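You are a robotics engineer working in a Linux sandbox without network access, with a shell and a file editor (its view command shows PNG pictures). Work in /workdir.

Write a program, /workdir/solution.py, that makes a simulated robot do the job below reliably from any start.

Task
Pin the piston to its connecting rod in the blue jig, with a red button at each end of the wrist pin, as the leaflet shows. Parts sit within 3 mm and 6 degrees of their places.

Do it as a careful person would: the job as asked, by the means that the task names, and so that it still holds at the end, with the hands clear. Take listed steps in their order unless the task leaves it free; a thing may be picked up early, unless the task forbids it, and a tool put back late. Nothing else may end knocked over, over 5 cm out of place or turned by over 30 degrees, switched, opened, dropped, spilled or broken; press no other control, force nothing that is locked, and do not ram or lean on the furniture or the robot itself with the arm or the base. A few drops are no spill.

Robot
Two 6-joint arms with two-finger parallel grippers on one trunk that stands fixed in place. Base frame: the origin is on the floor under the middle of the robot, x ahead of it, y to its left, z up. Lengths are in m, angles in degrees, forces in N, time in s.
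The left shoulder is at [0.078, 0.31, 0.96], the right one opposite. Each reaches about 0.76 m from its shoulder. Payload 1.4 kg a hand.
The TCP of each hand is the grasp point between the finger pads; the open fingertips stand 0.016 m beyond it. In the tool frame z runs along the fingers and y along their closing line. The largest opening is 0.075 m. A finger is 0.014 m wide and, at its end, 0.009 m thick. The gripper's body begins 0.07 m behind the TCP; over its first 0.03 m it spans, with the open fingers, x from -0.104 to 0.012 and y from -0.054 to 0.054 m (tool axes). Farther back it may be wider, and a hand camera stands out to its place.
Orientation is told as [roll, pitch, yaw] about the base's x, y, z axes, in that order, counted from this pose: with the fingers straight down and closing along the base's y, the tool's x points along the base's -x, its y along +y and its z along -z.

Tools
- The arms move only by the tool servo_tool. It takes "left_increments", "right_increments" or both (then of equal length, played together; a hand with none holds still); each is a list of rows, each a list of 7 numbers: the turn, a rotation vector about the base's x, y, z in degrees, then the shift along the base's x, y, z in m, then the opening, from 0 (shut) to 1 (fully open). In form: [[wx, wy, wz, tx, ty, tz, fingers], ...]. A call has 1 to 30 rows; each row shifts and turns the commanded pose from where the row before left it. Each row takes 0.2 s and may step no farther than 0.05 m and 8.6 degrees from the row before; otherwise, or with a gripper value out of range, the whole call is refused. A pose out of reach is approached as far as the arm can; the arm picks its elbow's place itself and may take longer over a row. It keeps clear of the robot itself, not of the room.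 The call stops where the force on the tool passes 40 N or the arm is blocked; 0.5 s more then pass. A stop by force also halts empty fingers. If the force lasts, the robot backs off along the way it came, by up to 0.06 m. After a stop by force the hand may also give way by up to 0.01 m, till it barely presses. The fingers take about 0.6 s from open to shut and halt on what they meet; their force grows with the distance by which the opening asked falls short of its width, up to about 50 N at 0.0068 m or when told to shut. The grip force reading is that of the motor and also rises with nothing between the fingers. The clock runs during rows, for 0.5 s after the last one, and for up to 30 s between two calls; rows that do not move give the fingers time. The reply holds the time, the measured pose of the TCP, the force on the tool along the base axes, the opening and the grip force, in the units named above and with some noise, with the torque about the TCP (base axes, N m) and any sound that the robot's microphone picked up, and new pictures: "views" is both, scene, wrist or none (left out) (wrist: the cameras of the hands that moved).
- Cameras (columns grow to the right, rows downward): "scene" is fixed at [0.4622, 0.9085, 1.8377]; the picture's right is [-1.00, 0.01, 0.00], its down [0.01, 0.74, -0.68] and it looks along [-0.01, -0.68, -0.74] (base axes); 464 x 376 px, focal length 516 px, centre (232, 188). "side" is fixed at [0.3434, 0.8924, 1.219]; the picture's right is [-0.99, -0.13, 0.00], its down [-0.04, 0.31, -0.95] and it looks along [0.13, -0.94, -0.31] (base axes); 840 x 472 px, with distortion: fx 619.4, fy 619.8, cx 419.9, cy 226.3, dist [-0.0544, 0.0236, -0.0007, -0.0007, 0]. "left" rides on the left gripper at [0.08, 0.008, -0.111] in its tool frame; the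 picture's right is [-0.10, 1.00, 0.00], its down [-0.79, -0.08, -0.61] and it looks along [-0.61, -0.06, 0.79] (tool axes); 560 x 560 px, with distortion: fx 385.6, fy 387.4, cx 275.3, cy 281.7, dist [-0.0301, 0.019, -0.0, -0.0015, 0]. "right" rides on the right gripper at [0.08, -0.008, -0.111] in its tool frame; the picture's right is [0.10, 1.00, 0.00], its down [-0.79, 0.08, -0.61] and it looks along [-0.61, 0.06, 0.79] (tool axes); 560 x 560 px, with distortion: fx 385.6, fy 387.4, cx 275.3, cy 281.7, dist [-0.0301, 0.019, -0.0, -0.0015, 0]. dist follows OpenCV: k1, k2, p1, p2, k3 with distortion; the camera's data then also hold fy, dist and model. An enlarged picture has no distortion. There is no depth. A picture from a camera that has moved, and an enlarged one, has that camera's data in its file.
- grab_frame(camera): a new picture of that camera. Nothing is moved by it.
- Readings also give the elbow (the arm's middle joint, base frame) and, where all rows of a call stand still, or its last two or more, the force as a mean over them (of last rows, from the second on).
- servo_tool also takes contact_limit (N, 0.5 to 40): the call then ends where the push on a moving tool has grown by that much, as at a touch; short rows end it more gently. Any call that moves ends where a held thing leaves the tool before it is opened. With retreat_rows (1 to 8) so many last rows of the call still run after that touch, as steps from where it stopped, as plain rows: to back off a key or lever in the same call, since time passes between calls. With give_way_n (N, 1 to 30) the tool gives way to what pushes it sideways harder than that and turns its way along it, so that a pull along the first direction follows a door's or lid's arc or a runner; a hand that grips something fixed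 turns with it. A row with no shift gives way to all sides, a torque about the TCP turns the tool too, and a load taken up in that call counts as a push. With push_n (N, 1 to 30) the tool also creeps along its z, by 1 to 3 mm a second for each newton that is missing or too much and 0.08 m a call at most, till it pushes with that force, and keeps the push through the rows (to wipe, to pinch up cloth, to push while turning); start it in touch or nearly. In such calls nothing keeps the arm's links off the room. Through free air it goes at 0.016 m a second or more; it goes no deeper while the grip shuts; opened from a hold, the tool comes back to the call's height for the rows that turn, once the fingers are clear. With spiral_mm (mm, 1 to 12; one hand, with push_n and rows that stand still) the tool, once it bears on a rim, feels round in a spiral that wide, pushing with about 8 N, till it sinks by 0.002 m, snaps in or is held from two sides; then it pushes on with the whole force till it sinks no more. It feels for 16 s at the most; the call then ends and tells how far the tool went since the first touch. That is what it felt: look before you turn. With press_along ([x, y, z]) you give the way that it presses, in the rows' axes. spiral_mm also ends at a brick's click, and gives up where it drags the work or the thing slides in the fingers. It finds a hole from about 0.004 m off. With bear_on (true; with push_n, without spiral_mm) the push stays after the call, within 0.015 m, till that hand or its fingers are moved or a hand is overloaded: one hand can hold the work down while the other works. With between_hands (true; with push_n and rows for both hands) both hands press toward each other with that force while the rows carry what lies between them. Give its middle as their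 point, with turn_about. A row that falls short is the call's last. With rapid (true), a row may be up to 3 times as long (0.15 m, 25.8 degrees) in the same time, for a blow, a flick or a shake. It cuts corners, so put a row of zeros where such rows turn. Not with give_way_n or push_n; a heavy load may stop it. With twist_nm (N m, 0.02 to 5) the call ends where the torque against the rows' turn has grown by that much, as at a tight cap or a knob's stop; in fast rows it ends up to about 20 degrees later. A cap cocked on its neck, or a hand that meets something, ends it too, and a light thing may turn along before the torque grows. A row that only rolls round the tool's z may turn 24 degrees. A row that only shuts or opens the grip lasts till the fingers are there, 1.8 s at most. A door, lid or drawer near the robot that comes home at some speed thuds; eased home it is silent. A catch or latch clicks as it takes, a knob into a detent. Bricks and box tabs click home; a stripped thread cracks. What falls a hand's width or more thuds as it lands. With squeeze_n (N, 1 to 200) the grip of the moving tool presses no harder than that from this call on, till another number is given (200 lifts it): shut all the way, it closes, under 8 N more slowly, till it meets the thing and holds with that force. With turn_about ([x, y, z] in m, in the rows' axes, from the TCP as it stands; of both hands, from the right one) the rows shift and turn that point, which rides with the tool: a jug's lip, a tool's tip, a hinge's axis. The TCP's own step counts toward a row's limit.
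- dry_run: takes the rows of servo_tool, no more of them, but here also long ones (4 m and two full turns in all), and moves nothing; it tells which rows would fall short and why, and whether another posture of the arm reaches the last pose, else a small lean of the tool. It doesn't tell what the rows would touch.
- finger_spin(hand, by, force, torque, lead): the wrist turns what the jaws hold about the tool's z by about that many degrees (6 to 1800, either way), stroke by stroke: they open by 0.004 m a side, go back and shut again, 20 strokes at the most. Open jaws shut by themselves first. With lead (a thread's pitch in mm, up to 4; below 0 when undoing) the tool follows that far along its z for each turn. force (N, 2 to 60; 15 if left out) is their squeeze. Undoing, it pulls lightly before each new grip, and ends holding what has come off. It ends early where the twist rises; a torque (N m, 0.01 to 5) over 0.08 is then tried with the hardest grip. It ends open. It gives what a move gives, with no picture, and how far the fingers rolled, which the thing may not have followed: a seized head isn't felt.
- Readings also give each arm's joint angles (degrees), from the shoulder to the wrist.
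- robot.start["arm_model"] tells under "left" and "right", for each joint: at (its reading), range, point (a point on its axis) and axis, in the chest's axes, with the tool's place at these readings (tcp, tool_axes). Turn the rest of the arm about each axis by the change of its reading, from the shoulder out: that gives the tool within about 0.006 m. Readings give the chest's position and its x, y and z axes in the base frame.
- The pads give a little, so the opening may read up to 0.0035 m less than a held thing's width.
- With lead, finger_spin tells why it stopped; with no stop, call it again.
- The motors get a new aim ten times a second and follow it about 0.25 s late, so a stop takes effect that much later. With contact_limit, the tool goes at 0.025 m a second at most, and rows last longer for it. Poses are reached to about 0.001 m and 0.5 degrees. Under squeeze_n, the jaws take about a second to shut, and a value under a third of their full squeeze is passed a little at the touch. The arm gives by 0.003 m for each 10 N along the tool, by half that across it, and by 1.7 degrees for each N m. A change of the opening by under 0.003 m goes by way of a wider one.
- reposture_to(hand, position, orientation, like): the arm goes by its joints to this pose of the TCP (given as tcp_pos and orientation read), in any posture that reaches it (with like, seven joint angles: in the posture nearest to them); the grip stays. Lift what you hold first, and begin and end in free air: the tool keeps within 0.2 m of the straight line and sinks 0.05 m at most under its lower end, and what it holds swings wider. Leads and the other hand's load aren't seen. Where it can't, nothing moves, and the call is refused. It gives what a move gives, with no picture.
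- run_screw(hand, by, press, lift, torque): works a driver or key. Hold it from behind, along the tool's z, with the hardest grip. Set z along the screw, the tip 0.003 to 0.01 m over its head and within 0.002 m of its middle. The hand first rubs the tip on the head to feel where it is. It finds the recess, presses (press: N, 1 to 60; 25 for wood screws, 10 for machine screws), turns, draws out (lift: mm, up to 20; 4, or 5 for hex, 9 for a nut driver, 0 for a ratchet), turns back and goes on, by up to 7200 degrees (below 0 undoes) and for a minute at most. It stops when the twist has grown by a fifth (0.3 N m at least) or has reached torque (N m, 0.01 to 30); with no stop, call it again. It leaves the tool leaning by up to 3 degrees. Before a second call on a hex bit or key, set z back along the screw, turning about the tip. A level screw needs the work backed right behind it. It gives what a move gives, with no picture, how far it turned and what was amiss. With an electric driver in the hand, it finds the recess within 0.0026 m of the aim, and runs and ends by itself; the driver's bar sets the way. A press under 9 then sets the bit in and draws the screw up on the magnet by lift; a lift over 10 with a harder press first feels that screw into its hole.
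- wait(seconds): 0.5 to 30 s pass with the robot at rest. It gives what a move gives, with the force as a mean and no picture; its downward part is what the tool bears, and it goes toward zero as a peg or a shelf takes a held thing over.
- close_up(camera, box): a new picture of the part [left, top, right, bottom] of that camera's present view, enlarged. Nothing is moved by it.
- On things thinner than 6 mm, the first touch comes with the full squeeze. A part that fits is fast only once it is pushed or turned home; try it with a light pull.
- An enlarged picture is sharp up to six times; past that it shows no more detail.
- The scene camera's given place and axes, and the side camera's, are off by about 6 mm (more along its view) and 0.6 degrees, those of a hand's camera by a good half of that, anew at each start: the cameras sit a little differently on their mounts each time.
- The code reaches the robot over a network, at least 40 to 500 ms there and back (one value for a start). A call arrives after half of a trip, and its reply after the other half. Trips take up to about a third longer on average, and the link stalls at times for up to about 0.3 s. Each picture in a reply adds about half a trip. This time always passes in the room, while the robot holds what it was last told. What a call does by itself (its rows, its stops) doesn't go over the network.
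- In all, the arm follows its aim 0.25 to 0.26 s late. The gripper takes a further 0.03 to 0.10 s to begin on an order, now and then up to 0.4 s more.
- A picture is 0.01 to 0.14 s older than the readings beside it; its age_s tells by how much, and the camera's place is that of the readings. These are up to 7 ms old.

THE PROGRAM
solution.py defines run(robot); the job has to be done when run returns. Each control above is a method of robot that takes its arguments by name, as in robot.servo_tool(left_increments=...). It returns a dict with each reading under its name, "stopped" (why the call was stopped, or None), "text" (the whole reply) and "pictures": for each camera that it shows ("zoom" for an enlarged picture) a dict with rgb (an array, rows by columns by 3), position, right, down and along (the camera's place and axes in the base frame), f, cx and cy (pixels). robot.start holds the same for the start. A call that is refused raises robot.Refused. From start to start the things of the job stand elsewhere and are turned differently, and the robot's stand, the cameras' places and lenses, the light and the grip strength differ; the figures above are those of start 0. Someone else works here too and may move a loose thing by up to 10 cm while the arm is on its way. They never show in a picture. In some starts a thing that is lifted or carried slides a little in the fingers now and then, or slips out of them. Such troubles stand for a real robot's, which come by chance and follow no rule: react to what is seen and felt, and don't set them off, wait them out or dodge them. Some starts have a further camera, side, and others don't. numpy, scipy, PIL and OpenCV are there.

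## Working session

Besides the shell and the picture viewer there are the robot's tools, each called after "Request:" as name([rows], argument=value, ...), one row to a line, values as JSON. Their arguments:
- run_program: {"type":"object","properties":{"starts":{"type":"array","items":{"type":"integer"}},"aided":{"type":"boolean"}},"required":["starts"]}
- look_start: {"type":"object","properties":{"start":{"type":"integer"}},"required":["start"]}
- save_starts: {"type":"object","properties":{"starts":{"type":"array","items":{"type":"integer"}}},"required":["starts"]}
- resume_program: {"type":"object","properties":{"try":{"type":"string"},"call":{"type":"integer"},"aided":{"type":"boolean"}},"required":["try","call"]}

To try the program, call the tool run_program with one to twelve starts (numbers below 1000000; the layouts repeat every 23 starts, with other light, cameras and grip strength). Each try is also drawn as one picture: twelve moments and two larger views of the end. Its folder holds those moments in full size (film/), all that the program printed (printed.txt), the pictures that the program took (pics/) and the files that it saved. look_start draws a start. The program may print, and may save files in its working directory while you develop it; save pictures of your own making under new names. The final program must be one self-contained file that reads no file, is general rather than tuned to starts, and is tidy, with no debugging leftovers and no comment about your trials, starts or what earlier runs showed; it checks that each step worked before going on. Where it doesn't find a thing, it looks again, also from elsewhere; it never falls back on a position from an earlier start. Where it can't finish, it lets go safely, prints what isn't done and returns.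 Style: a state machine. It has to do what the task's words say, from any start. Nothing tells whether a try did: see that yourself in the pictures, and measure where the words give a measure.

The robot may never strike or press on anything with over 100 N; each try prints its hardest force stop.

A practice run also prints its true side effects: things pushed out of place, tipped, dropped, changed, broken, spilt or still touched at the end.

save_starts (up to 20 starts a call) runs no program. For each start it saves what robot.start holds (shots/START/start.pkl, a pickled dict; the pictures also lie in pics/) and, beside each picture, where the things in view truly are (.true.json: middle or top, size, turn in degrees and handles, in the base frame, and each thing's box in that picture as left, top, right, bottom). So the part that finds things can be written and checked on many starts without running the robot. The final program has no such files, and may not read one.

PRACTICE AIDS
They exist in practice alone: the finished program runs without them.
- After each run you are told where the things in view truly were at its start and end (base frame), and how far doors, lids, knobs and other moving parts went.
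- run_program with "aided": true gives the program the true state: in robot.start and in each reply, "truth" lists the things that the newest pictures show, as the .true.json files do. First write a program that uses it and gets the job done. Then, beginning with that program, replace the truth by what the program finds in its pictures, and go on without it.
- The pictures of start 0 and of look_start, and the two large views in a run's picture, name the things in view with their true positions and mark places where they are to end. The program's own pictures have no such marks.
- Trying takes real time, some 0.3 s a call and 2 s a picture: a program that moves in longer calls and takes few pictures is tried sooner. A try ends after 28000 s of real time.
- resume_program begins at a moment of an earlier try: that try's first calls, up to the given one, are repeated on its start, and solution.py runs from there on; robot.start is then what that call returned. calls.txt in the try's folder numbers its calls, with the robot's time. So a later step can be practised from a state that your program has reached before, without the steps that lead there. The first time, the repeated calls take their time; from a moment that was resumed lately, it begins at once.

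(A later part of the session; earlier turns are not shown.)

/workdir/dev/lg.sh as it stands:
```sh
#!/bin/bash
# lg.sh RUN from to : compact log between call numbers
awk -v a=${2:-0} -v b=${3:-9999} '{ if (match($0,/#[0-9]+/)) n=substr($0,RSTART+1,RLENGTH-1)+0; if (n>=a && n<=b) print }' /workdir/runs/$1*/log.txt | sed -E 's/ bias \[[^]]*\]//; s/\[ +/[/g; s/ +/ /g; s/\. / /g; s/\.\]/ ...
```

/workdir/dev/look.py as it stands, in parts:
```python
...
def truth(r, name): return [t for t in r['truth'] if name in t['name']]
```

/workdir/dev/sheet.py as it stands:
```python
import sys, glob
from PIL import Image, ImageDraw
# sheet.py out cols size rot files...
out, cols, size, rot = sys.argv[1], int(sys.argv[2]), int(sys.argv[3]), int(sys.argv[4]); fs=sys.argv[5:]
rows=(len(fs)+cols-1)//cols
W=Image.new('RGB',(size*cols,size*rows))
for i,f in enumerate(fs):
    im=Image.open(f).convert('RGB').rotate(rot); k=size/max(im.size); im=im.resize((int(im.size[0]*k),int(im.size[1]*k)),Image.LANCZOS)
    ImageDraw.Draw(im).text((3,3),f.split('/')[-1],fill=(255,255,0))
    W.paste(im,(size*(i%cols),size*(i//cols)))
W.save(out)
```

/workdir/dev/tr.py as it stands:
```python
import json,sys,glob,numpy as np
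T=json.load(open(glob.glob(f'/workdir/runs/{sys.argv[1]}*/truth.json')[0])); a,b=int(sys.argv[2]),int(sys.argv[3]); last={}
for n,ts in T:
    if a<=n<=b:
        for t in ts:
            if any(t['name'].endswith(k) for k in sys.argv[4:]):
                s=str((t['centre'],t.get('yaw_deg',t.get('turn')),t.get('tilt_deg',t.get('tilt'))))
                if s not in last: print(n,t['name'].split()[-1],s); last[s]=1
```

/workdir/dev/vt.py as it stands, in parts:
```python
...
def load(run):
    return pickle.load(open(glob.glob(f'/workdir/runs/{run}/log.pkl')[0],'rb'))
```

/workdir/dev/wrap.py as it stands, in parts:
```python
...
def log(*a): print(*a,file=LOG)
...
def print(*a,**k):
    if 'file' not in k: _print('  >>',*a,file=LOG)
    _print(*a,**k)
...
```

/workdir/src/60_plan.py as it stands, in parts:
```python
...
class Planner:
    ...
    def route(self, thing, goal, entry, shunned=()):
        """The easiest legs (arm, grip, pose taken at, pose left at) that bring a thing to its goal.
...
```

View /workdir/pics/a.png

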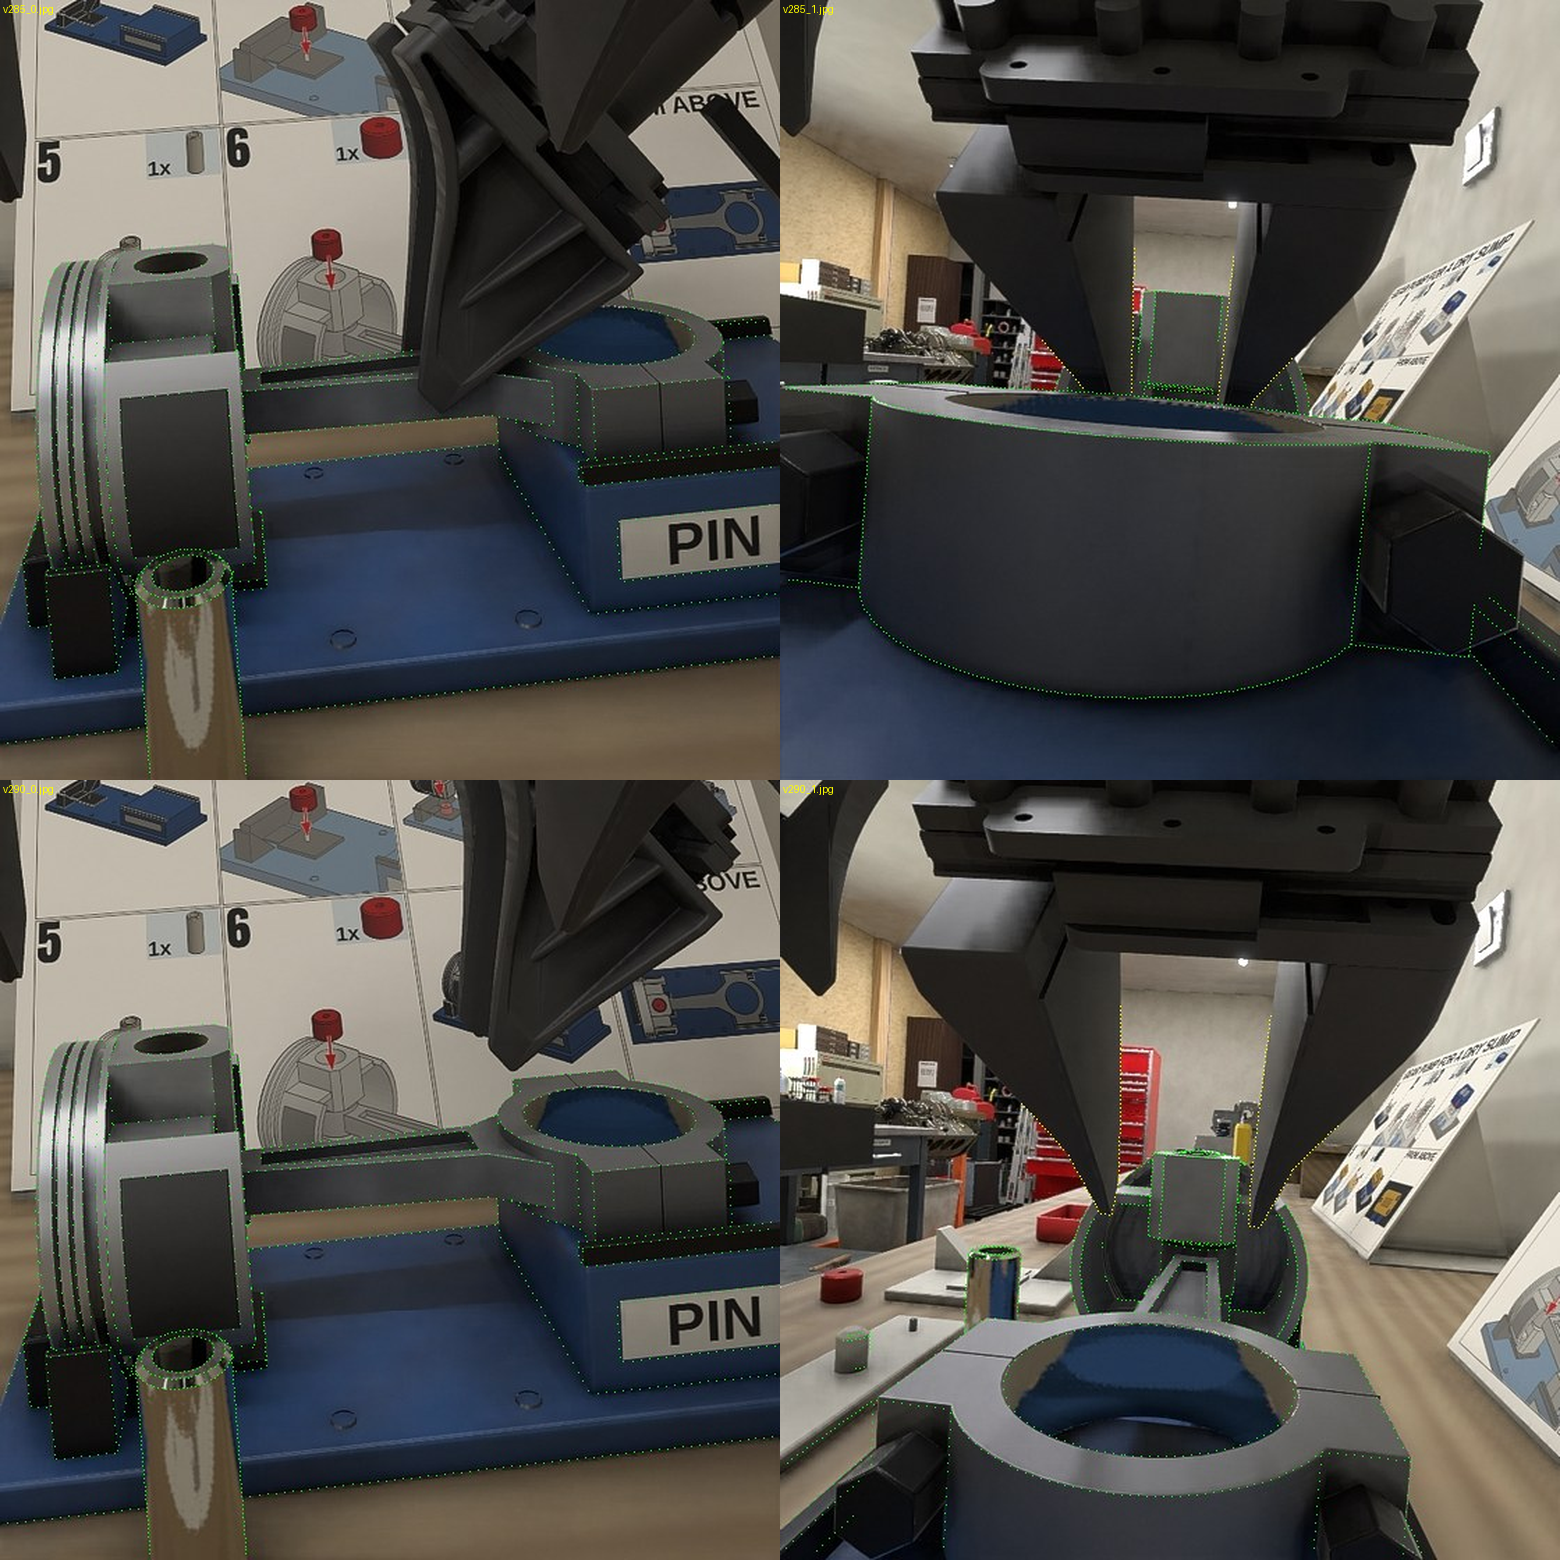

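```bash
cd /workdir && cat > dev/x4.py <<'E'
import re,glob,sys
for f in sum((sorted(glob.glob(f'/workdir/runs/{a}*/log.txt')) for a in sys.argv[1:]),[]):
    st=None; sp=None; route=way=last=''
    for l in open(f):
        m=re.match(r'== (\w+) #(\d+) t=(\d+) cpu=(\d+) step (\d)',l)
        if m: st,sp,n=m[1],int(m[5]),m[2]; continue
        if sp!=2: continue
        if l.startswith('  route'): route=l.split('|')[-1].strip().split('->'); route=route[0].split('(')[0][-7:]+route[1]
        if l.startswith('  way') and 'lack' in l and st in('present','fetch'): way=l[6]+l.split(' to ',1)[1].split(')')[0]+')'
        if 'offset' in l:
            v=re.sub(r' +',' ',l.replace('offset depth','').replace('(mouth 36) aside','').strip())
            if st=='check': print(f[-16:-8],n,route,way,'|',last,'|',v)
            last=v
E
python3 dev/x4.py 036 037 | cut -c6-200
```

```text
138 220  r w51 (0.56 -0.12 lean 42 to -1) l(0.49 0.07 lean 26 to -30) | -0.0 [ 0. -0.6 -0.5] tilt 0.4 | -0.1 [ 0. -0.3 -0.7] tilt 0.2
140 301  r w52 (0.57 -0.12 lean 42 to -1) l(0.49 0.07 lean 26 to -30) | 0.3 [ 0. -0.7 -0.5] tilt 0.3 | 0.3 [ 0. -0.6 -0.7] tilt 0.2
143 260  r w51 (0.51 -0.07 lean 40 to 2) l(0.45 0.15 lean 26 to -45) | 0.5 [ 0. -0.5 -0.7] tilt 0.3 | 0.5 [ 0. -0.5 -0.7] tilt 0.2
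144 302  r w25 (0.56 -0.07 lean 51 to 89) l(0.37 -0.01 lean 48 to 0) | 1.0 [ 0. 0.5 -0.5] tilt 0.6 | 2.7 [ 0. -3.4 -0.6] tilt 1.0
144 356  r w25 (0.57 -0.07 lean 50 to 90) l(0.37 -0.01 lean 48 to -0) | 0.1 [ 0. 0.8 -0.5] tilt 0.5 | 1.3 [ 0. -0.5 -0.8] tilt 0.5
154 171  r w51 (0.55 -0.08 lean 31 to -2) l(0.49 0.13 lean 26 to -45) | 0.2 [ 0. -1.1 -0.5] tilt 0.5 | 0.3 [ 0. -0.7 -0.9] tilt 0.3
162 247  r w51 (0.56 -0.03 lean 40 to -1) l(0.51 0.19 lean 26 to -45) | 0.5 [ 0. 0.1 -0.4] tilt 0.1 | 0.5 [ 0. 0.1 -0.7] tilt 0.3
164 256  r w25 (0.56 -0.01 lean 51 to 89) l(0.36 0.05 lean 48 to 0) | 0.6 [ 0. 0.8 -0.2] tilt 0.3 | 0.9 [ 0. 2.2 -0.6] tilt 0.5
164 288  r w25 (0.56 -0.02 lean 50 to 90) l(0.36 0.05 lean 48 to 0) | -0.2 [0. 0.1 0.4] tilt 0.7 | 0.4 [ 0. 3.3 -0.7] tilt 0.4
164 315  r w25 (0.56 -0.02 lean 50 to 90) l(0.52 0.18 lean 48 to -75) | 0.3 [ 0. 0.2 -0.6] tilt 0.7 | 2.8 [ 0. 2.4 -0.9] tilt 1.3
164 351  r w25 (0.56 -0.02 lean 50 to 90) l(0.36 0.05 lean 48 to 0) | -0.2 [0. 0.1 0.2] tilt 0.5 | 0.3 [ 0. 2.8 -0.6] tilt 0.8
164 379  r w25 (0.56 -0.02 lean 50 to 90) l(0.36 0.05 lean 48 to 0) | -0.2 [0. 0.7 0. ] tilt 0.4 | 0.4 [ 0. 2.8 -0.7] tilt 0.9
164 424  r w25 (0.56 -0.02 lean 50 to 90) l(0.52 0.18 lean 48 to -75) | 0.8 [ 0. -0.4 -0. ] tilt 0.4 | 3.3 [ 0. 1.1 -0.9] tilt 0.9
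168 204  r w51 (0.50 0.03 lean 40 to -1) l(0.45 0.24 lean 26 to -45) | -0.3 [ 0. -0.3 -0.4] tilt 0.3 | -0.2 [ 0. -0.1 -0.7] tilt 0.4
169 625  r w25 (0.52 -0.02 lean 30 to 89) l(0.28 0.10 lean 38 to -15) | 0.5 [ 0. -0.6 -0.7] tilt 0.2 | 0.4 [ 0. -0.8 -0.6] tilt 0.3
171 211  r w25 (0.56 -0.07 lean 51 to 91) l(0.37 -0.01 lean 48 to 0) | 0.8 [ 0. 0.2 -0. ] tilt 0.3 | -0.0 [ 0. 1.5 -0.5] tilt 0.8
172 200  r w25 (0.51 -0.02 lean 30 to 89) l(0.33 0.09 lean 38 to -15) | 0.4 [ 0. 0.1 -0.6] tilt 0.2 | 0.3 [ 0. -0.4 -0.5] tilt 0.2
173 200  r w51 (0.52 -0.02 lean 40 to -0) l(0.46 0.21 lean 26 to -45) | 0.1 [ 0. -0.5 -0.5] tilt 0.3 | 0.1 [ 0. -0.5 -0.8] tilt 0.3
174 231  r w25 (0.51 -0.07 lean 20 to 90) l(0.27 0.06 lean 38 to -15) | -0.2 [ 0. -0.4 -0.7] tilt 0.4 | -0.6 [ 0. -0.7 -0.4] tilt 0.5
175 168  r w52 (0.57 -0.03 lean 49 to -0) l(0.49 0.16 lean 26 to -30) | 0.1 [ 0. 0. -0.8] tilt 0.3 | -0.1 [ 0. -0.1 -0.7] tilt 0.2
176 271  r w25 (0.56 -0.06 lean 51 to 91) l(0.37 -0.00 lean 48 to 0) | 0.6 [ 0. -0.1 -0.3] tilt 0.3 | 0.2 [ 0. 0.9 -0.7] tilt 0.6
179 197  l w51 (0.51 -0.03 lean 42 to -1) l(0.51 -0.08 lean 42 to -1) | 0.3 [ 0. -1. -0.7] tilt 0.4 | -0.2 [ 0. -1.7 -1. ] tilt 0.7
180 178  r w23 (0.50 -0.10 lean 1 to -45) l(0.26 0.00 lean 38 to -15) | -0.7 [ 0. -0.1 0.4] tilt 0.4 | -0.0 [ 0. 0.5 -0.3] tilt 1.0
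```

```bash
cd /workdir && W=150 dev/lg.sh 037_start168 286 337; grep -B12 -A3 "not where" runs/037_start168/log.txt | cut -c1-150; python3 dev/tr.py 037_start168 280 340 button pin | head; python3 dev/sheet.py pics/a.png 4 390 0 runs/037_start168/v{294,308,322,336}_?.jpg
```

```text
 look #286 1.0s pis0.83/0.7 but0.82/0.7 err [-11.4 2.4 1.1]
 offset depth 23.9 (mouth 19) aside [0.1 -0.9 0 ] tilt 0.2
 move #287 l want [0.8 0.1 -6.3] left [1 -0.1 6.1] 1.1d F [-1.7 1.5 1.4] push [0 0 -1.5] w21.6
 look #289 1.5s rod0.85/0.1 pis0.82/0.7 but0.82/0.6 err [-12 2.4 1.6]
 offset depth 11.4 (mouth 19) aside [0.9 -0.6 0 ] tilt 0.9
== lower #289 t=1010 cpu=196 step 4
 offset depth 11.4 (mouth 19) aside [0.9 -0.6 0 ] tilt 0.9
 move #292 l want [-14.1 -14.4 45.8] left [-0.2 -0.3 -1.4] 0.3d F [-1.5 1 -0.5] w33.4
== check #292 t=1022 cpu=196 step 4
 offset depth 3.0 (mouth 19) aside [0 0 0] tilt 0.0
 look #294 0.6s rod0.81/0.1 pis0.81/0.7 but0.83/0.8 err [-11.2 3 4 ]
 offset depth 5.9 (mouth 19) aside [0.3 -0.2 0 ] tilt 3.4
== push #294 t=1022 cpu=197 step 4
 offset depth 5.9 (mouth 19) aside [0.3 -0.2 0 ] tilt 3.4
 move #296 l want [15.2 12.9 -28.3] left [2.4 -0.9 0.8] 0.6d F [-3.5 2.8 0.3] w0.1
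 offset depth 5.8 (mouth 19) aside [0.2 0.4 0 ] tilt 4.6
 move #299 l want [1.9 0.5 -8.7] left [0.1 -0.9 -1.7] 0.3d F [-2.3 1.2 -0.6] w0.1
 offset depth 5.6 (mouth 19) aside [0.2 0.7 0 ] tilt 5.3
 move #302 l want [-0.5 0.4 -5.9] left [1.1 -1.2 -2.2] 0.3d F [0.3 -1.5 4.1] push [0 0 -3] w0.1
 move #303 l want [0 0 0] left [-0.8 0.1 2.3] 1.3d F [-1.6 0.3 6.2] push [0 0 -6] w0.1
 move #304 l want [0 0 0] left [-0.6 -2.8 -5.2] 1.1d F [-0.3 0.2 1.1] push [0 0 0] w0.1
 move #305 l want [-14.4 -14.1 45.8] left [0.2 -3.6 -0.7] 0.3d F [-3.2 1.7 0 ] w0.1
== check #306 t=1058 cpu=199 step 4
 offset depth 3.0 (mouth 19) aside [0 0 0] tilt 0.0
 look #308 0.8s rod0.83/0.1 pis0.82/0.7 but0.83/0.8 err [-12.3 3 3 ]
 offset depth 5.4 (mouth 19) aside [0.3 -0.4 0 ] tilt 2.3
== push #308 t=1058 cpu=201 step 4
 offset depth 5.4 (mouth 19) aside [0.3 -0.4 0 ] tilt 2.3
 move #310 l want [15.3 9 -36.9] left [2.1 0.9 0 ] 0.4d F [2.4 -3.2 -1.4] w0.0
 offset depth 5.3 (mouth 19) aside [0.3 0.1 0 ] tilt 3.4
 move #313 l want [1.3 2.2 -11.1] left [1.2 -0.5 -0.1] 0.3d F [0.4 -0.5 0.1] w0.0
 offset depth 5.2 (mouth 19) aside [0.3 0.4 0 ] tilt 4.3
 move #316 l want [-0.1 0.9 -4.6] left [3.4 0.4 1 ] 0.9d F [-0.9 -1.7 3.2] push [0 0 -3] w0.0
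 move #317 l want [0 0 0] left [1.3 3.7 7.7] 2.0d F [0.5 -2.3 7.5] push [0 0 -9] w0.0
 move #318 l want [0 0 0] left [0.1 -0.4 -3 ] 0.5d F [0.3 0.4 2 ] push [0 0 0] w0.0
 move #319 l want [-14.2 -13 46.1] left [-2.4 -1.3 0.5] 0.2d F [-3.1 2.1 -0.5] w0.0
== check #320 t=1096 cpu=203 step 4
 offset depth 3.0 (mouth 19) aside [0 0 0] tilt 0.0
 look #322 0.6s rod0.83/0.1 pis0.81/0.7 but0.83/0.8 err [-12 3.1 3.3]
 offset depth 6.0 (mouth 19) aside [0.3 -0.3 0 ] tilt 2.9
== push #322 t=1096 cpu=204 step 4
 offset depth 6.0 (mouth 19) aside [0.3 -0.3 0 ] tilt 2.9
 move #324 l want [19.5 15 -23.4] left [0.8 -1.8 0.8] 0.3d F [0.3 -1.3 0 ] w0.2
 offset depth 5.3 (mouth 19) aside [0.1 0.5 0 ] tilt 4.3
 move #327 l want [0.3 -0.5 -12.2] left [1.6 0.2 0.3] 0.3d F [1.9 -1.6 -1.1] w0.2
 offset depth 5.5 (mouth 19) aside [-0.1 0.5 0 ] tilt 4.6
 move #330 l want [-0.8 1.5 -4.7] left [3 0.5 3.7] 1.1d F [-5.2 1.6 3.5] push [0 0 -3] w0.2
 move #331 l want [0 0 0] left [4.7 3 6.6] 2.2d F [-1.5 -0.8 10.8] push [0 0 -12] w0.2
 move #332 l want [0 0 0] left [-1.3 0.2 -4.5] 0.9d F [1.6 -1.4 -0.1] push [0 0 0] w0.2
 move #333 l want [-13.8 -12.1 46.5] left [1.3 -2.1 0.1] 0.5d F [-1.7 0.6 -0.2] w0.2
== check #334 t=1133 cpu=205 step 4
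 offset depth 3.0 (mouth 19) aside [0 0 0] tilt 0.0
 look #336 0.6s rod0.84/0.1 pis0.81/0.8 but0.83/0.8 err [-12 3.3 2.6]
 offset depth 5.4 (mouth 19) aside [0.1 -0.4 0 ] tilt 2.4
 >> Setback: the button does not sit right.
== recover #336 t=1133 cpu=207 step 4
== choose #336 t=1133 cpu=207 step 4
== fetch #336 t=1133 cpu=207 step 4
 route 3.5s l w23 (0.55 0.18 lean 34 to -72)->(0.55 0.18 lean 35 to -75)
 way l 0.6s to (0.55 0.19 lean 34 to -72) n3 lack 2
  move #25 r want [ 109.8 -100.7  -45.6] left [ 2.4 -0.2  0.5] 0.5d bias [-0.1 -0.1 -0.1 -0.3 -0.  -0.1] F [-2.6  0.3 -1.8] w75.1
  move #29 r want [-127.7  209.4   15.8] left [-1.9  0.5  0.3] 0.3d bias [ 0.   0.  -0.4  0.2 -0.   0.1] F [-0.8 -1.4 -0.9] w75.1
  move #32 r want [-81.4 -39.9  10.7] left [-0.  -0.7 -1.4] 0.2d bias [-0.1 -0.2  0.  -0.1 -0.  -0.1] F [-0.8 -0.5 -0.3] w75.1
  move #35 r want [  20.  -150.4   18.4] left [0.7 0.2 0.8] 0.1d bias [-0.1 -0.1 -0.1 -0.1 -0.  -0.1] F [-0.4 -0.7 -1.1] w75.1
  move #37 r want [-39.  -70.7  -9.9] left [-0.8 -0.1 -0.9] 0.5d bias [-0.2  0.2 -0.  -0.1  0.  -0.2] F [-1.3  0.2  0.2] w75.1
  stock 450s jig [556.3 178.8 729.7] up0; strip [407.  158.9 730.7] up0; rod [282.5 -64.5 739.2] up0; piston [517.6 351.8 779.5] up1; cradle [406.7 30
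== choose #37 t=132 cpu=87 step 0
== fetch #37 t=132 cpu=87 step 0
  route 4.5s l w23 (0.46 0.05 lean 12 to -115)->(0.56 0.18 lean 15 to -15)
  way l 0.4s to (0.46 0.05 lean 12 to -115) n1 lack 0
  move #40 l want [ 232.  -277.3 -202.3] left [ 0.2 -3.5  1.7] 0.7d bias [-0.  -0.2  0.  -0.3  0.  -0.2] F [-2.3  1.9 -1. ] w38.9
  look #41 1.4s str0.54/0.4 rod0.76/0.3 but0.04/1.0 pin0.70/0.7 LOST ['button'] err [62.1 20.9 -1.5]
  >> Setback: the button is not where it was expected.
== recover #41 t=178 cpu=90 step 0
  move #42 l want [ 1.8  3.3 34.8] left [ 0.6  1.3 -1. ] 0.5d bias [ 0.  -0.2  0.2 -0.3  0.2  0.1] F [1.  0.3 0.5] w38.9
== survey #42 t=184 cpu=90 step 0
280 button ([0.565, 0.176, 0.863], None, 179)
280 pin ([0.565, 0.174, 0.795], None, 0)
280 button ([0.565, 0.175, 0.754], None, 0)
282 button ([0.566, 0.174, 0.856], None, 180)
285 button ([0.564, 0.175, 0.856], None, 179)
288 button ([0.565, 0.174, 0.843], None, 179)
293 button ([0.564, 0.174, 0.835], None, 180)
300 button ([0.565, 0.174, 0.835], None, 180)
```

View /workdir/pics/a.png

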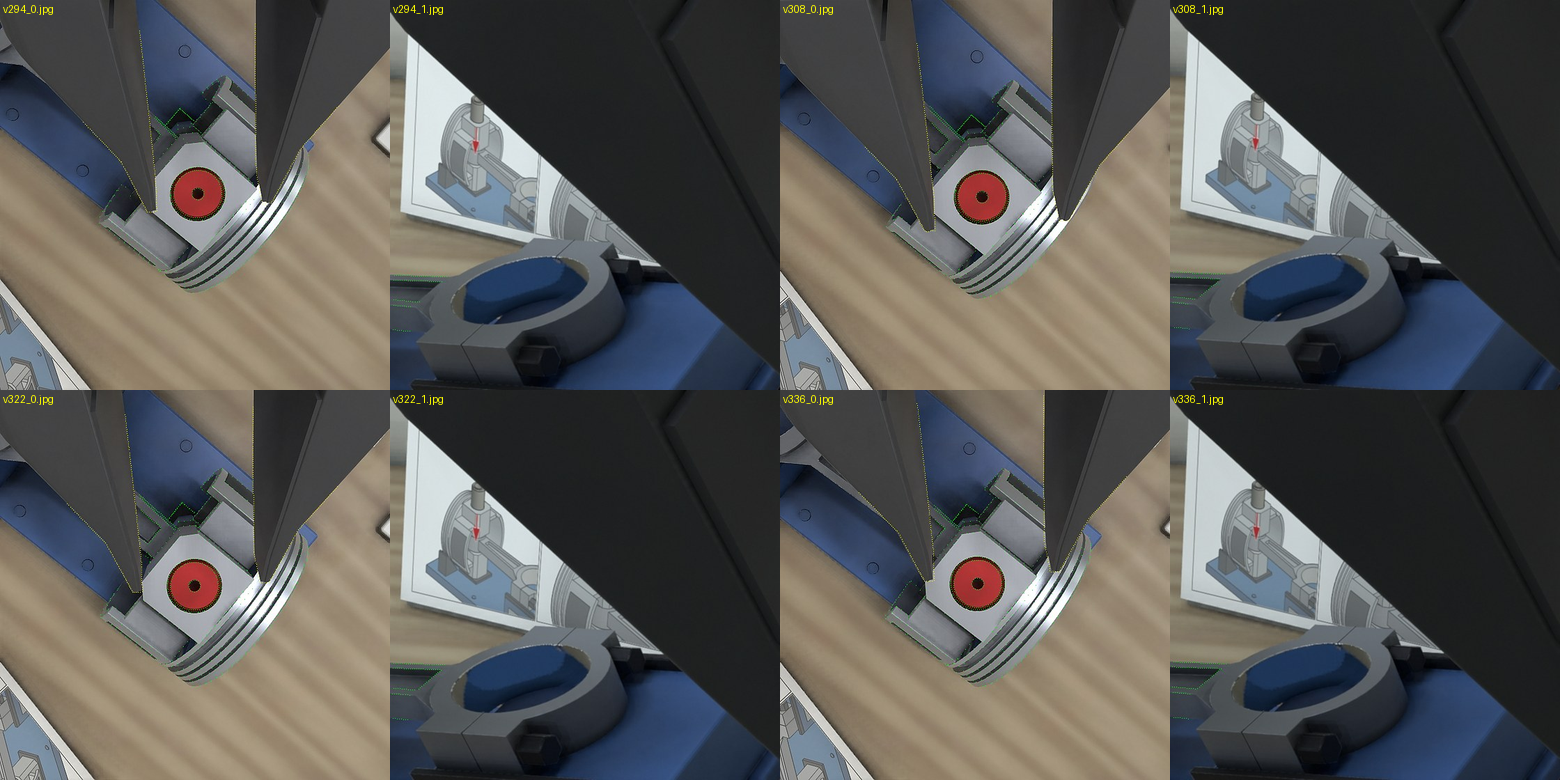

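```bash
cd /workdir && W=150 dev/lg.sh 037_start168 252 282; grep -E "^  stock" runs/037*/log.txt | cut -c1-60
```

```text
 look #252 0.7s rod0.83/0.3 pis0.81/1.7 err [-11.2 4.6 -2.4]
 offset depth -0.0 (mouth 82) aside [-0.1 0.1 0 ] tilt 0.0
== choose #252 t=887 cpu=179 step 4
== fetch #252 t=887 cpu=179 step 4
 route 1.7s l w23 (0.43 0.21 lean 48 to -11)->(0.55 0.17 lean 45 to 60 back)
 way l 0.3s to (0.41 0.22 lean 48 to -11) n3 lack 1
 move #255 l want [-131 29.1 -120.2] left [1.1 -0.3 -0.5] 0.2d F [-0.2 0.2 -0.6] w39.2
 look #256 0.7s jig0.75/0.5 str0.68/0.8 rod0.80/0.6 pis0.78/0.7 cra0.55/0.2 but0.73/1.0 err [-11.2 2.6 -0.2]
 move #258 l want [11.2 -1.2 -32.5] left [-0.5 -0.3 0 ] 0.3d F [-0.2 0.6 -1.4] w39.2
 look #259 0.7s jig0.79/0.4 str0.70/0.7 rod0.81/0.4 pis0.80/0.4 cra0.65/0.1 but0.68/0.9 err [-11.3 3.3 0.1]
 move #260 l want [8.1 -1.8 -17.4] left [0.4 1 1.1] 0.6d F [-1.2 0.3 0.9] w39.2
 look #261 0.7s jig0.77/0.4 str0.70/0.7 rod0.82/0.2 pis0.79/0.2 cra0.65/0.1 but0.69/0.8 err [-13.7 3.7 0.8]
 move #262 l want [-1.7 0.4 0.6] left [0.1 0.5 1.4] 0.2d F [-1.5 0.1 0.9] w39.2
 look #263 1.1s jig0.79/0.4 str0.72/0.7 rod0.81/0.2 pis0.82/0.2 cra0.67/0.1 but0.66/0.8 err [-12.8 3.5 0.3]
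 move #266 l want [0 0 50] left [0.5 -0.4 2.3] 0.3d F [0.4 -0.1 -1.4] w21.6
== carry #266 t=945 cpu=184 step 4
 look #267 1.1s jig0.80/0.4 str0.67/0.7 rod0.79/0.5 pis0.80/0.4 cra0.63/0.1 but0.71/0.7 err [-12.9 2.9 -0.9]
 route 1.7s l w22 (0.43 0.21 lean 41 to -12)->(0.55 0.17 lean 48 to 47 back)
== present #267 t=945 cpu=186 step 4
 way l 2.2s to (0.55 0.17 lean 48 to 47 back) n3 lack 50
 way r 0.1s to (0.24 -0.33 lean 12 to -0) n1 lack 0
 move #269 r want [-202.2 -332.1 34.5] left [1.1 -1.1 0.9] 0.2d F [0.1 0.1 -0.6] w74.8
 way l 0.6s to (0.55 0.17 lean 48 to 47 back) n3 lack 1
 move #273 l want [117 -41.3 110.4] left [-1.6 -1.9 -0.1] 0.7d F [1.4 -1 -0.3] w21.6
 look #275 1.1s jig0.76/0.5 rod0.73/0.5 pis0.79/0.5 cra0.71/0.8 but0.79/0.7 err [-11.8 1.8 1.1]
 look #277 0.8s pis0.77/0.5 but0.83/0.7 err [-11.9 2.1 0.7]
 offset depth 56.5 (mouth 19) aside [0 3.5 0 ] tilt 1.1
 move #278 l want [-4.1 -0.1 -25.9] left [-0.5 -0.5 1.1] 0.1d F [-0.9 0.8 -0.4] w21.6
 look #280 1.2s pis0.81/0.6 but0.82/0.7 err [-11.8 1.8 1.1]
 offset depth 30.8 (mouth 19) aside [-0.7 -0.1 0 ] tilt 0.4
== enter #280 t=994 cpu=193 step 4
 move #281 l want [0 -0.5 -7.2] left [0 -0.2 -1 ] 0.4d F [0.8 -1.4 -0.3] w21.6
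runs/037_start162/log.txt:  stock 383s jig [612.6 121.2 729.
runs/037_start164/log.txt:  stock 419s jig [563.   77.7 729.
runs/037_start168/log.txt:  stock 450s jig [556.3 178.8 729.
runs/037_start168/log.txt:  stock 23s jig [554.2 178.1 729.3
runs/037_start169/log.txt:  stock 385s jig [519.2  73.3 729.
runs/037_start169/log.txt:  stock 41s jig [517.5  72.6 728. 
runs/037_start171/log.txt:  stock 352s jig [566.   22.5 729.
runs/037_start172/log.txt:  stock 430s jig [506.8  71.4 729.
runs/037_start173/log.txt:  stock 437s jig [567.5 134.5 729.
runs/037_start174/log.txt:  stock 465s jig [515.4  23.4 729.
runs/037_start174/log.txt:  stock 35s jig [513.8  24.2 729.6
runs/037_start175/log.txt:  stock 416s jig [618.3 124.5 729.
runs/037_start176/log.txt:  stock 408s jig [562.4  29.7 729.
runs/037_start176/log.txt:  stock 30s jig [560.6  28.4 729.5
runs/037_start179/log.txt:  stock 350s jig [559.9 121.1 729.
runs/037_start180/log.txt:  stock 371s jig [503.2 -30.5 729.
```

```bash
cd /workdir && grep -E "^==|>>|!!|TEXT|LOST|route" runs/037_start169/log.txt | sed -E 's/ err \[.*//' | cut -c1-150 | head -36 | tail -27; W=135 dev/lg.sh 037_start169 150 200 | grep -v "^ move"
```

```text
== lower #66 t=262 cpu=96 step 0
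== check #72 t=282 cpu=97 step 0
== choose #74 t=282 cpu=98 step 1
== fetch #74 t=282 cpu=98 step 1
  route 1.6s l w38 (0.36 0.34 lean 33 to 53)->(0.52 0.08 lean 30 to -90)
  >> Setback: the piston has moved.
== recover #77 t=298 cpu=103 step 1
== choose #77 t=298 cpu=103 step 1
== fetch #77 t=298 cpu=103 step 1
  route 3.6s l w57 (0.39 0.35 lean 6 to -70 back)->(0.51 0.08 lean 60 to -0)
== carry #86 t=338 cpu=106 step 1
  route 2.8s l w59 (0.40 0.34 lean 6 to -68 back)->(0.51 0.08 lean 60 to 0)
== present #87 t=338 cpu=109 step 1
== enter #111 t=449 cpu=157 step 1
  >> Setback: the piston did not find its way in.
== recover #197 t=764 cpu=297 step 1
== carry #200 t=784 cpu=297 step 1
  route 2.4s l w59 (0.49 0.09 lean 81 to -4)->(0.51 0.31 lean 15 to -87) | l w57 (0.51 0.30 lean 25 to 90 back)->(0.52 0.09 lean 40 to -2)
== park #201 t=784 cpu=299 step 1
== fetch #218 t=863 cpu=307 step 1
  route 1.6s l w57 (0.51 0.31 lean 29 to 90 back)->(0.52 0.09 lean 41 to -1)
== carry #228 t=903 cpu=310 step 1
  route 1.3s l w58 (0.51 0.31 lean 28 to 91 back)->(0.52 0.08 lean 34 to 1)
== present #229 t=903 cpu=312 step 1
== enter #246 t=982 cpu=334 step 1
== lower #280 t=1106 cpu=389 step 1
  >> Setback: the piston is stuck.
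 look #150 7.1s jig0.75/0.2 pis0.26/1.3 but0.82/0.4 pin0.82/0.2 err [5.1 -5.8 -2.5]
 offset depth 19.3 (mouth 18) aside [0.4 -1.1 0 ] tilt 0.7
 look #153 6.5s jig0.75/0.2 pis0.26/1.3 but0.82/0.4 pin0.83/0.1 err [5.4 -6.4 -1 ]
 offset depth 21.7 (mouth 18) aside [2.8 1.5 0 ] tilt 1.3
 look #156 4.6s jig0.75/0.2 pis0.27/1.3 but0.82/0.4 pin0.81/0.1 err [4.5 -6.1 -2.1]
 offset depth 21.1 (mouth 18) aside [1.4 -4 0 ] tilt 3.6
 look #159 5.3s jig0.74/0.2 pis0.24/1.1 but0.80/0.5 pin0.84/0.1 err [3.8 -2.3 -1.7]
 offset depth 22.1 (mouth 18) aside [-2.3 -0.1 0 ] tilt 2.5
 look #162 3.9s jig0.75/0.2 pis0.28/1.1 but0.82/0.4 pin0.83/0.2 err [2.8 -3.4 -2 ]
 offset depth 24.4 (mouth 18) aside [5.2 -1.4 0 ] tilt 0.6
 look #165 5.1s jig0.77/0.2 pis0.22/1.3 but0.81/0.4 pin0.84/0.2 err [2.5 -1.3 -2.5]
 offset depth 20.7 (mouth 18) aside [-1.9 -3.2 0 ] tilt 3.0
 look #168 5.2s jig0.77/0.2 pis0.24/1.3 but0.75/0.6 pin0.80/0.2 err [3.3 3.1 -2.5]
 offset depth 21.6 (mouth 18) aside [-4.9 0.7 0 ] tilt 1.8
 look #171 7.9s jig0.76/0.2 pis0.25/1.2 but0.78/0.3 pin0.85/0.3 err [2.7 0.3 -2.1]
 offset depth 18.8 (mouth 18) aside [4 -0.3 0 ] tilt 0.9
 look #174 7.3s jig0.78/0.2 pis0.23/1.2 but0.81/0.3 pin0.83/0.2 err [3.7 3 -4 ]
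 offset depth 16.9 (mouth 18) aside [0.2 4.3 0 ] tilt 4.4
 look #178 5.3s jig0.77/0.2 pis0.25/1.5 but0.81/0.4 pin0.84/0.2 err [3 -1.3 -3 ]
 offset depth 23.9 (mouth 18) aside [8.7 1.8 0 ] tilt 2.2
 look #181 4.7s jig0.77/0.2 pis0.27/1.4 but0.79/0.6 pin0.83/0.2 err [2.6 -1.8 -0.1]
 offset depth 26.0 (mouth 18) aside [2.6 -5.8 0 ] tilt 5.1
 look #185 8.8s jig0.77/0.3 pis0.24/1.4 but0.79/0.6 pin0.86/0.1 err [6.1 2.3 -2.5]
 offset depth 21.2 (mouth 18) aside [-7 4 0] tilt 1.2
 look #188 6.3s jig0.77/0.2 pis0.26/1.1 but0.80/0.4 pin0.86/0.2 err [3.9 -0.9 -2.1]
 offset depth 23.0 (mouth 18) aside [5.2 -2.2 0 ] tilt 0.9
 look #191 6.1s jig0.78/0.2 pis0.21/1.2 but0.74/0.5 pin0.85/0.2 err [4.6 0.9 -0.9]
 offset depth 23.9 (mouth 18) aside [2.3 1.2 0 ] tilt 2.6
 look #194 11.3s jig0.77/0.2 pis0.27/1.4 but0.80/0.4 pin0.84/0.2 err [4 2.5 -3.4]
 offset depth 17.0 (mouth 18) aside [-1 3.7 0 ] tilt 3.2
 look #197 4.4s jig0.75/0.2 pis0.24/1.3 but0.78/0.4 pin0.85/0.2 err [2.7 0.6 -1.6]
 offset depth 18.8 (mouth 18) aside [3.6 -5.2 0 ] tilt 5.7
 >> Setback: the piston did not find its way in.
== recover #197 t=764 cpu=297 step 1
 offset depth 18.8 (mouth 18) aside [4.5 -3.9 0 ] tilt 5.4
== carry #200 t=784 cpu=297 step 1
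```

```bash
cd /workdir && W=135 dev/lg.sh 037_start169 74 113 | cut -c1-140; ls runs/037_start169/v0{7,8,9}*.jpg | tr '\n' ' ' | sed 's#runs/037_start169/##g'
```

```text
 look #74 0.9s jig0.80/0.8 but0.81/1.9 pin0.77/0.3 err [3.4 -1.1 -0.4]
 offset depth 0.3 (mouth 9) aside [-0.8 0.1 0 ] tilt 0.8
== choose #74 t=282 cpu=98 step 1
== fetch #74 t=282 cpu=98 step 1
 route 1.6s l w38 (0.36 0.34 lean 33 to 53)->(0.52 0.08 lean 30 to -90)
 way l 0.1s to (0.35 0.33 lean 33 to 53) n1 lack 0
 move #76 l want [-157 247.8 59.9] left [-1.5 0.6 -0.2] 0.2d F [0.1 0.9 0 ] w53.8
 look #77 3.0s pis0.14/0.9 err [3.3 2.7 -3.4]
 >> Setback: the piston has moved.
== recover #77 t=298 cpu=103 step 1
== choose #77 t=298 cpu=103 step 1
== fetch #77 t=298 cpu=103 step 1
 route 3.6s l w57 (0.39 0.35 lean 6 to -70 back)->(0.51 0.08 lean 60 to -0)
 way l 0.2s to (0.39 0.35 lean 6 to -70 back) n3 lack 0
 move #79 l want [38.6 15.9 -37.1] left [0 -1.2 1.5] 0.3d F [-0.5 -0.3 -0.3] w72.6
 look #80 0.4s pis0.61/1.0 cra0.83/0.1 err [4.5 -1 -4.9]
 move #81 l want [0.5 -5 -31.6] left [-2.1 -1 -1.8] 0.2d F [0.2 0.5 0.4] w72.6
 look #82 0.5s pis0.60/1.0 cra0.83/0.1 err [4.6 -1.6 -5.4]
 move #83 l want [0.4 -2.7 -18 ] left [-2.3 -0.3 -1.6] 0.3d F [0.8 1.1 -0.1] w72.6
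 look #84 0.4s pis0.61/1.0 err [4 -1.5 -6 ]
 move #86 l want [0 0 50] left [-0.9 1.8 -1.4] 0.2d F [-0.3 -0.4 -4.8] w59.0
== carry #86 t=338 cpu=106 step 1
 look #87 1.0s pis0.62/1.0 cra0.80/0.1 err [4.6 -2.1 -4.6]
 route 2.8s l w59 (0.40 0.34 lean 6 to -68 back)->(0.51 0.08 lean 60 to 0)
== present #87 t=338 cpu=109 step 1
 way l 0.8s to (0.51 0.08 lean 60 to 0) n3 lack 0
 move #90 l want [116.7 -259 39.8] left [1 4.1 -1.4] 0.5d F [0.8 -0.3 -5.2] w58.6
 way r 0.1s to (0.46 -0.11 lean 48 to 75) n1 lack 0
 move #91 r want [43.9 -20.1 11.2] left [1.9 0.7 0.4] 0.2d F [-0.9 0.1 1.2] w75.3
 look #93 13.0s jig0.71/0.6 str0.71/1.0 pis0.43/1.8 cra0.70/0.9 but0.76/0.9 but0.73/1.0 pin0.71/1.0 err [6.3 -3.3 1.2]
 look #95 8.7s jig0.81/0.3 pis0.31/0.9 but0.80/1.0 pin0.85/0.1 err [5 -2.1 1 ]
 offset depth 61.0 (mouth 18) aside [2 -7.4 0 ] tilt 3.6
 move #97 l want [2.6 1.7 -31.2] left [-0.4 0.5 0.8] 0.6d F [-2 1.7 -3.6] w58.6
 look #99 10.5s jig0.77/0.3 pis0.31/1.5 but0.72/1.2 pin0.85/0.1 err [3.2 -2 2.6]
 offset depth 32.6 (mouth 18) aside [1.6 -5.9 0 ] tilt 4.4
 move #100 l want [0.3 -0.3 -2.7] left [0.5 0.9 1.1] 0.4d F [0.8 -0.1 -4.7] w58.6
 look #102 6.6s jig0.78/0.3 pis0.29/1.6 but0.78/1.0 pin0.82/0.1 err [4.6 -0.9 0.5]
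 offset depth 27.3 (mouth 18) aside [1.7 -3.5 0 ] tilt 4.4
 move #103 l want [-2.4 -0.6 2.4] left [0.8 -0.2 2.5] 0.4d F [0 -0.7 -5.2] w58.6
 look #105 6.4s jig0.74/0.2 pis0.33/1.6 but0.79/0.8 pin0.80/0.2 err [4.1 -4.8 -1.3]
 offset depth 27.9 (mouth 18) aside [5.4 -0.5 0 ] tilt 2.4
 move #106 l want [-1.1 2.3 2.1] left [-1.7 -1.8 -0.7] 0.3d F [0.4 -1.9 -5.7] w58.6
 look #108 10.5s jig0.76/0.3 pis0.27/1.5 but0.73/1.3 pin0.81/0.2 err [10 13.9 -4.2]
 offset depth 28.8 (mouth 18) aside [-16.2 5.4 0 ] tilt 0.3
 move #109 l want [-5.3 -17.5 1.1] left [-0.2 4.5 -0.5] 0.4d F [-1.6 1.1 -5.7] w58.6
 look #111 12.1s jig0.72/0.2 pis0.22/1.5 but0.67/1.1 pin0.80/0.1 err [10 16.9 -4 ]
 offset depth 29.6 (mouth 18) aside [-5.5 3.8 0 ] tilt 0.9
== enter #111 t=449 cpu=157 step 1
 move #112 l want [-3.1 -6.1 -6.7] left [1.2 3.8 0.2] 0.3d F [-1.1 0.2 -4.2] w58.6
v074_0.jpg v074_1.jpg v077_0.jpg v080_0.jpg v082_0.jpg v084_0.jpg v087_0.jpg v093_0.jpg v093_1.jpg v095_0.jpg v095_1.jpg v099_0.jpg v099_1.jpg 
```

```bash
cd /workdir && python3 dev/sheet.py pics/a.png 3 520 0 runs/037_start169/v{077_0,080_0,087_0,093_1,099_0,099_1}.jpg; python3 - <<'E'
import json
T=json.load(open('runs/037_start169/truth.json')); last=None
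for n,ts in T:
    for t in ts:
        if t['name'].endswith('piston') and n<100:
            s=str(t)
            if s!=last: print(n,s[26:]); last=s
E
grep "stock" runs/037_start169/log.txt | cut -c1-400
```

```text
7 'centre': [0.347, 0.348, 0.781], 'size': [0.059, 0.102, 0.102], 'yaw': 36.0, 'tilt': 90, 'foot_top_z': [0.73, 0.832]}
41 'centre': [0.401, 0.322, 0.781], 'size': [0.059, 0.102, 0.102], 'yaw': 22.0, 'tilt': 135, 'foot_top_z': [0.709, 0.853]}
87 'centre': [0.403, 0.322, 0.832], 'size': [0.059, 0.102, 0.102], 'yaw': 21.0, 'tilt': 135, 'foot_top_z': [0.76, 0.904]}
92 'centre': [0.51, 0.083, 0.854], 'size': [0.059, 0.102, 0.102], 'yaw': -89.0, 'tilt': 69, 'foot_top_z': [0.789, 0.92]}
98 'centre': [0.514, 0.084, 0.824], 'size': [0.059, 0.102, 0.102], 'yaw': -89.0, 'tilt': 66, 'foot_top_z': [0.756, 0.892]}
  stock 385s jig [519.2  73.3 729.5] up0; strip [369.7  55.4 730.8] up0; rod [435.3 -82.4 740.1] up0; piston [360.9 352.4 779.6] up10; cradle [371.2 199.7 729.7] up0; button [485.6 196.7 738.2] up4; button [403.4   1.9 740.2] up22; pin [426.2  87.6 760.4] up0;
  stock 41s jig [517.5  72.6 728. ] up0; strip [367.5  53.8 730.5] up0; rod [433.1 -83.4 739.8] up0; cradle [368.5 199.  730.2] up1; button [518.   72.7 752.8] up3; button [401.5   1.  739.1] up24; pin [423.2  79.7 758.1] up19; piston [487.4 343.2 779. ] up60;
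```

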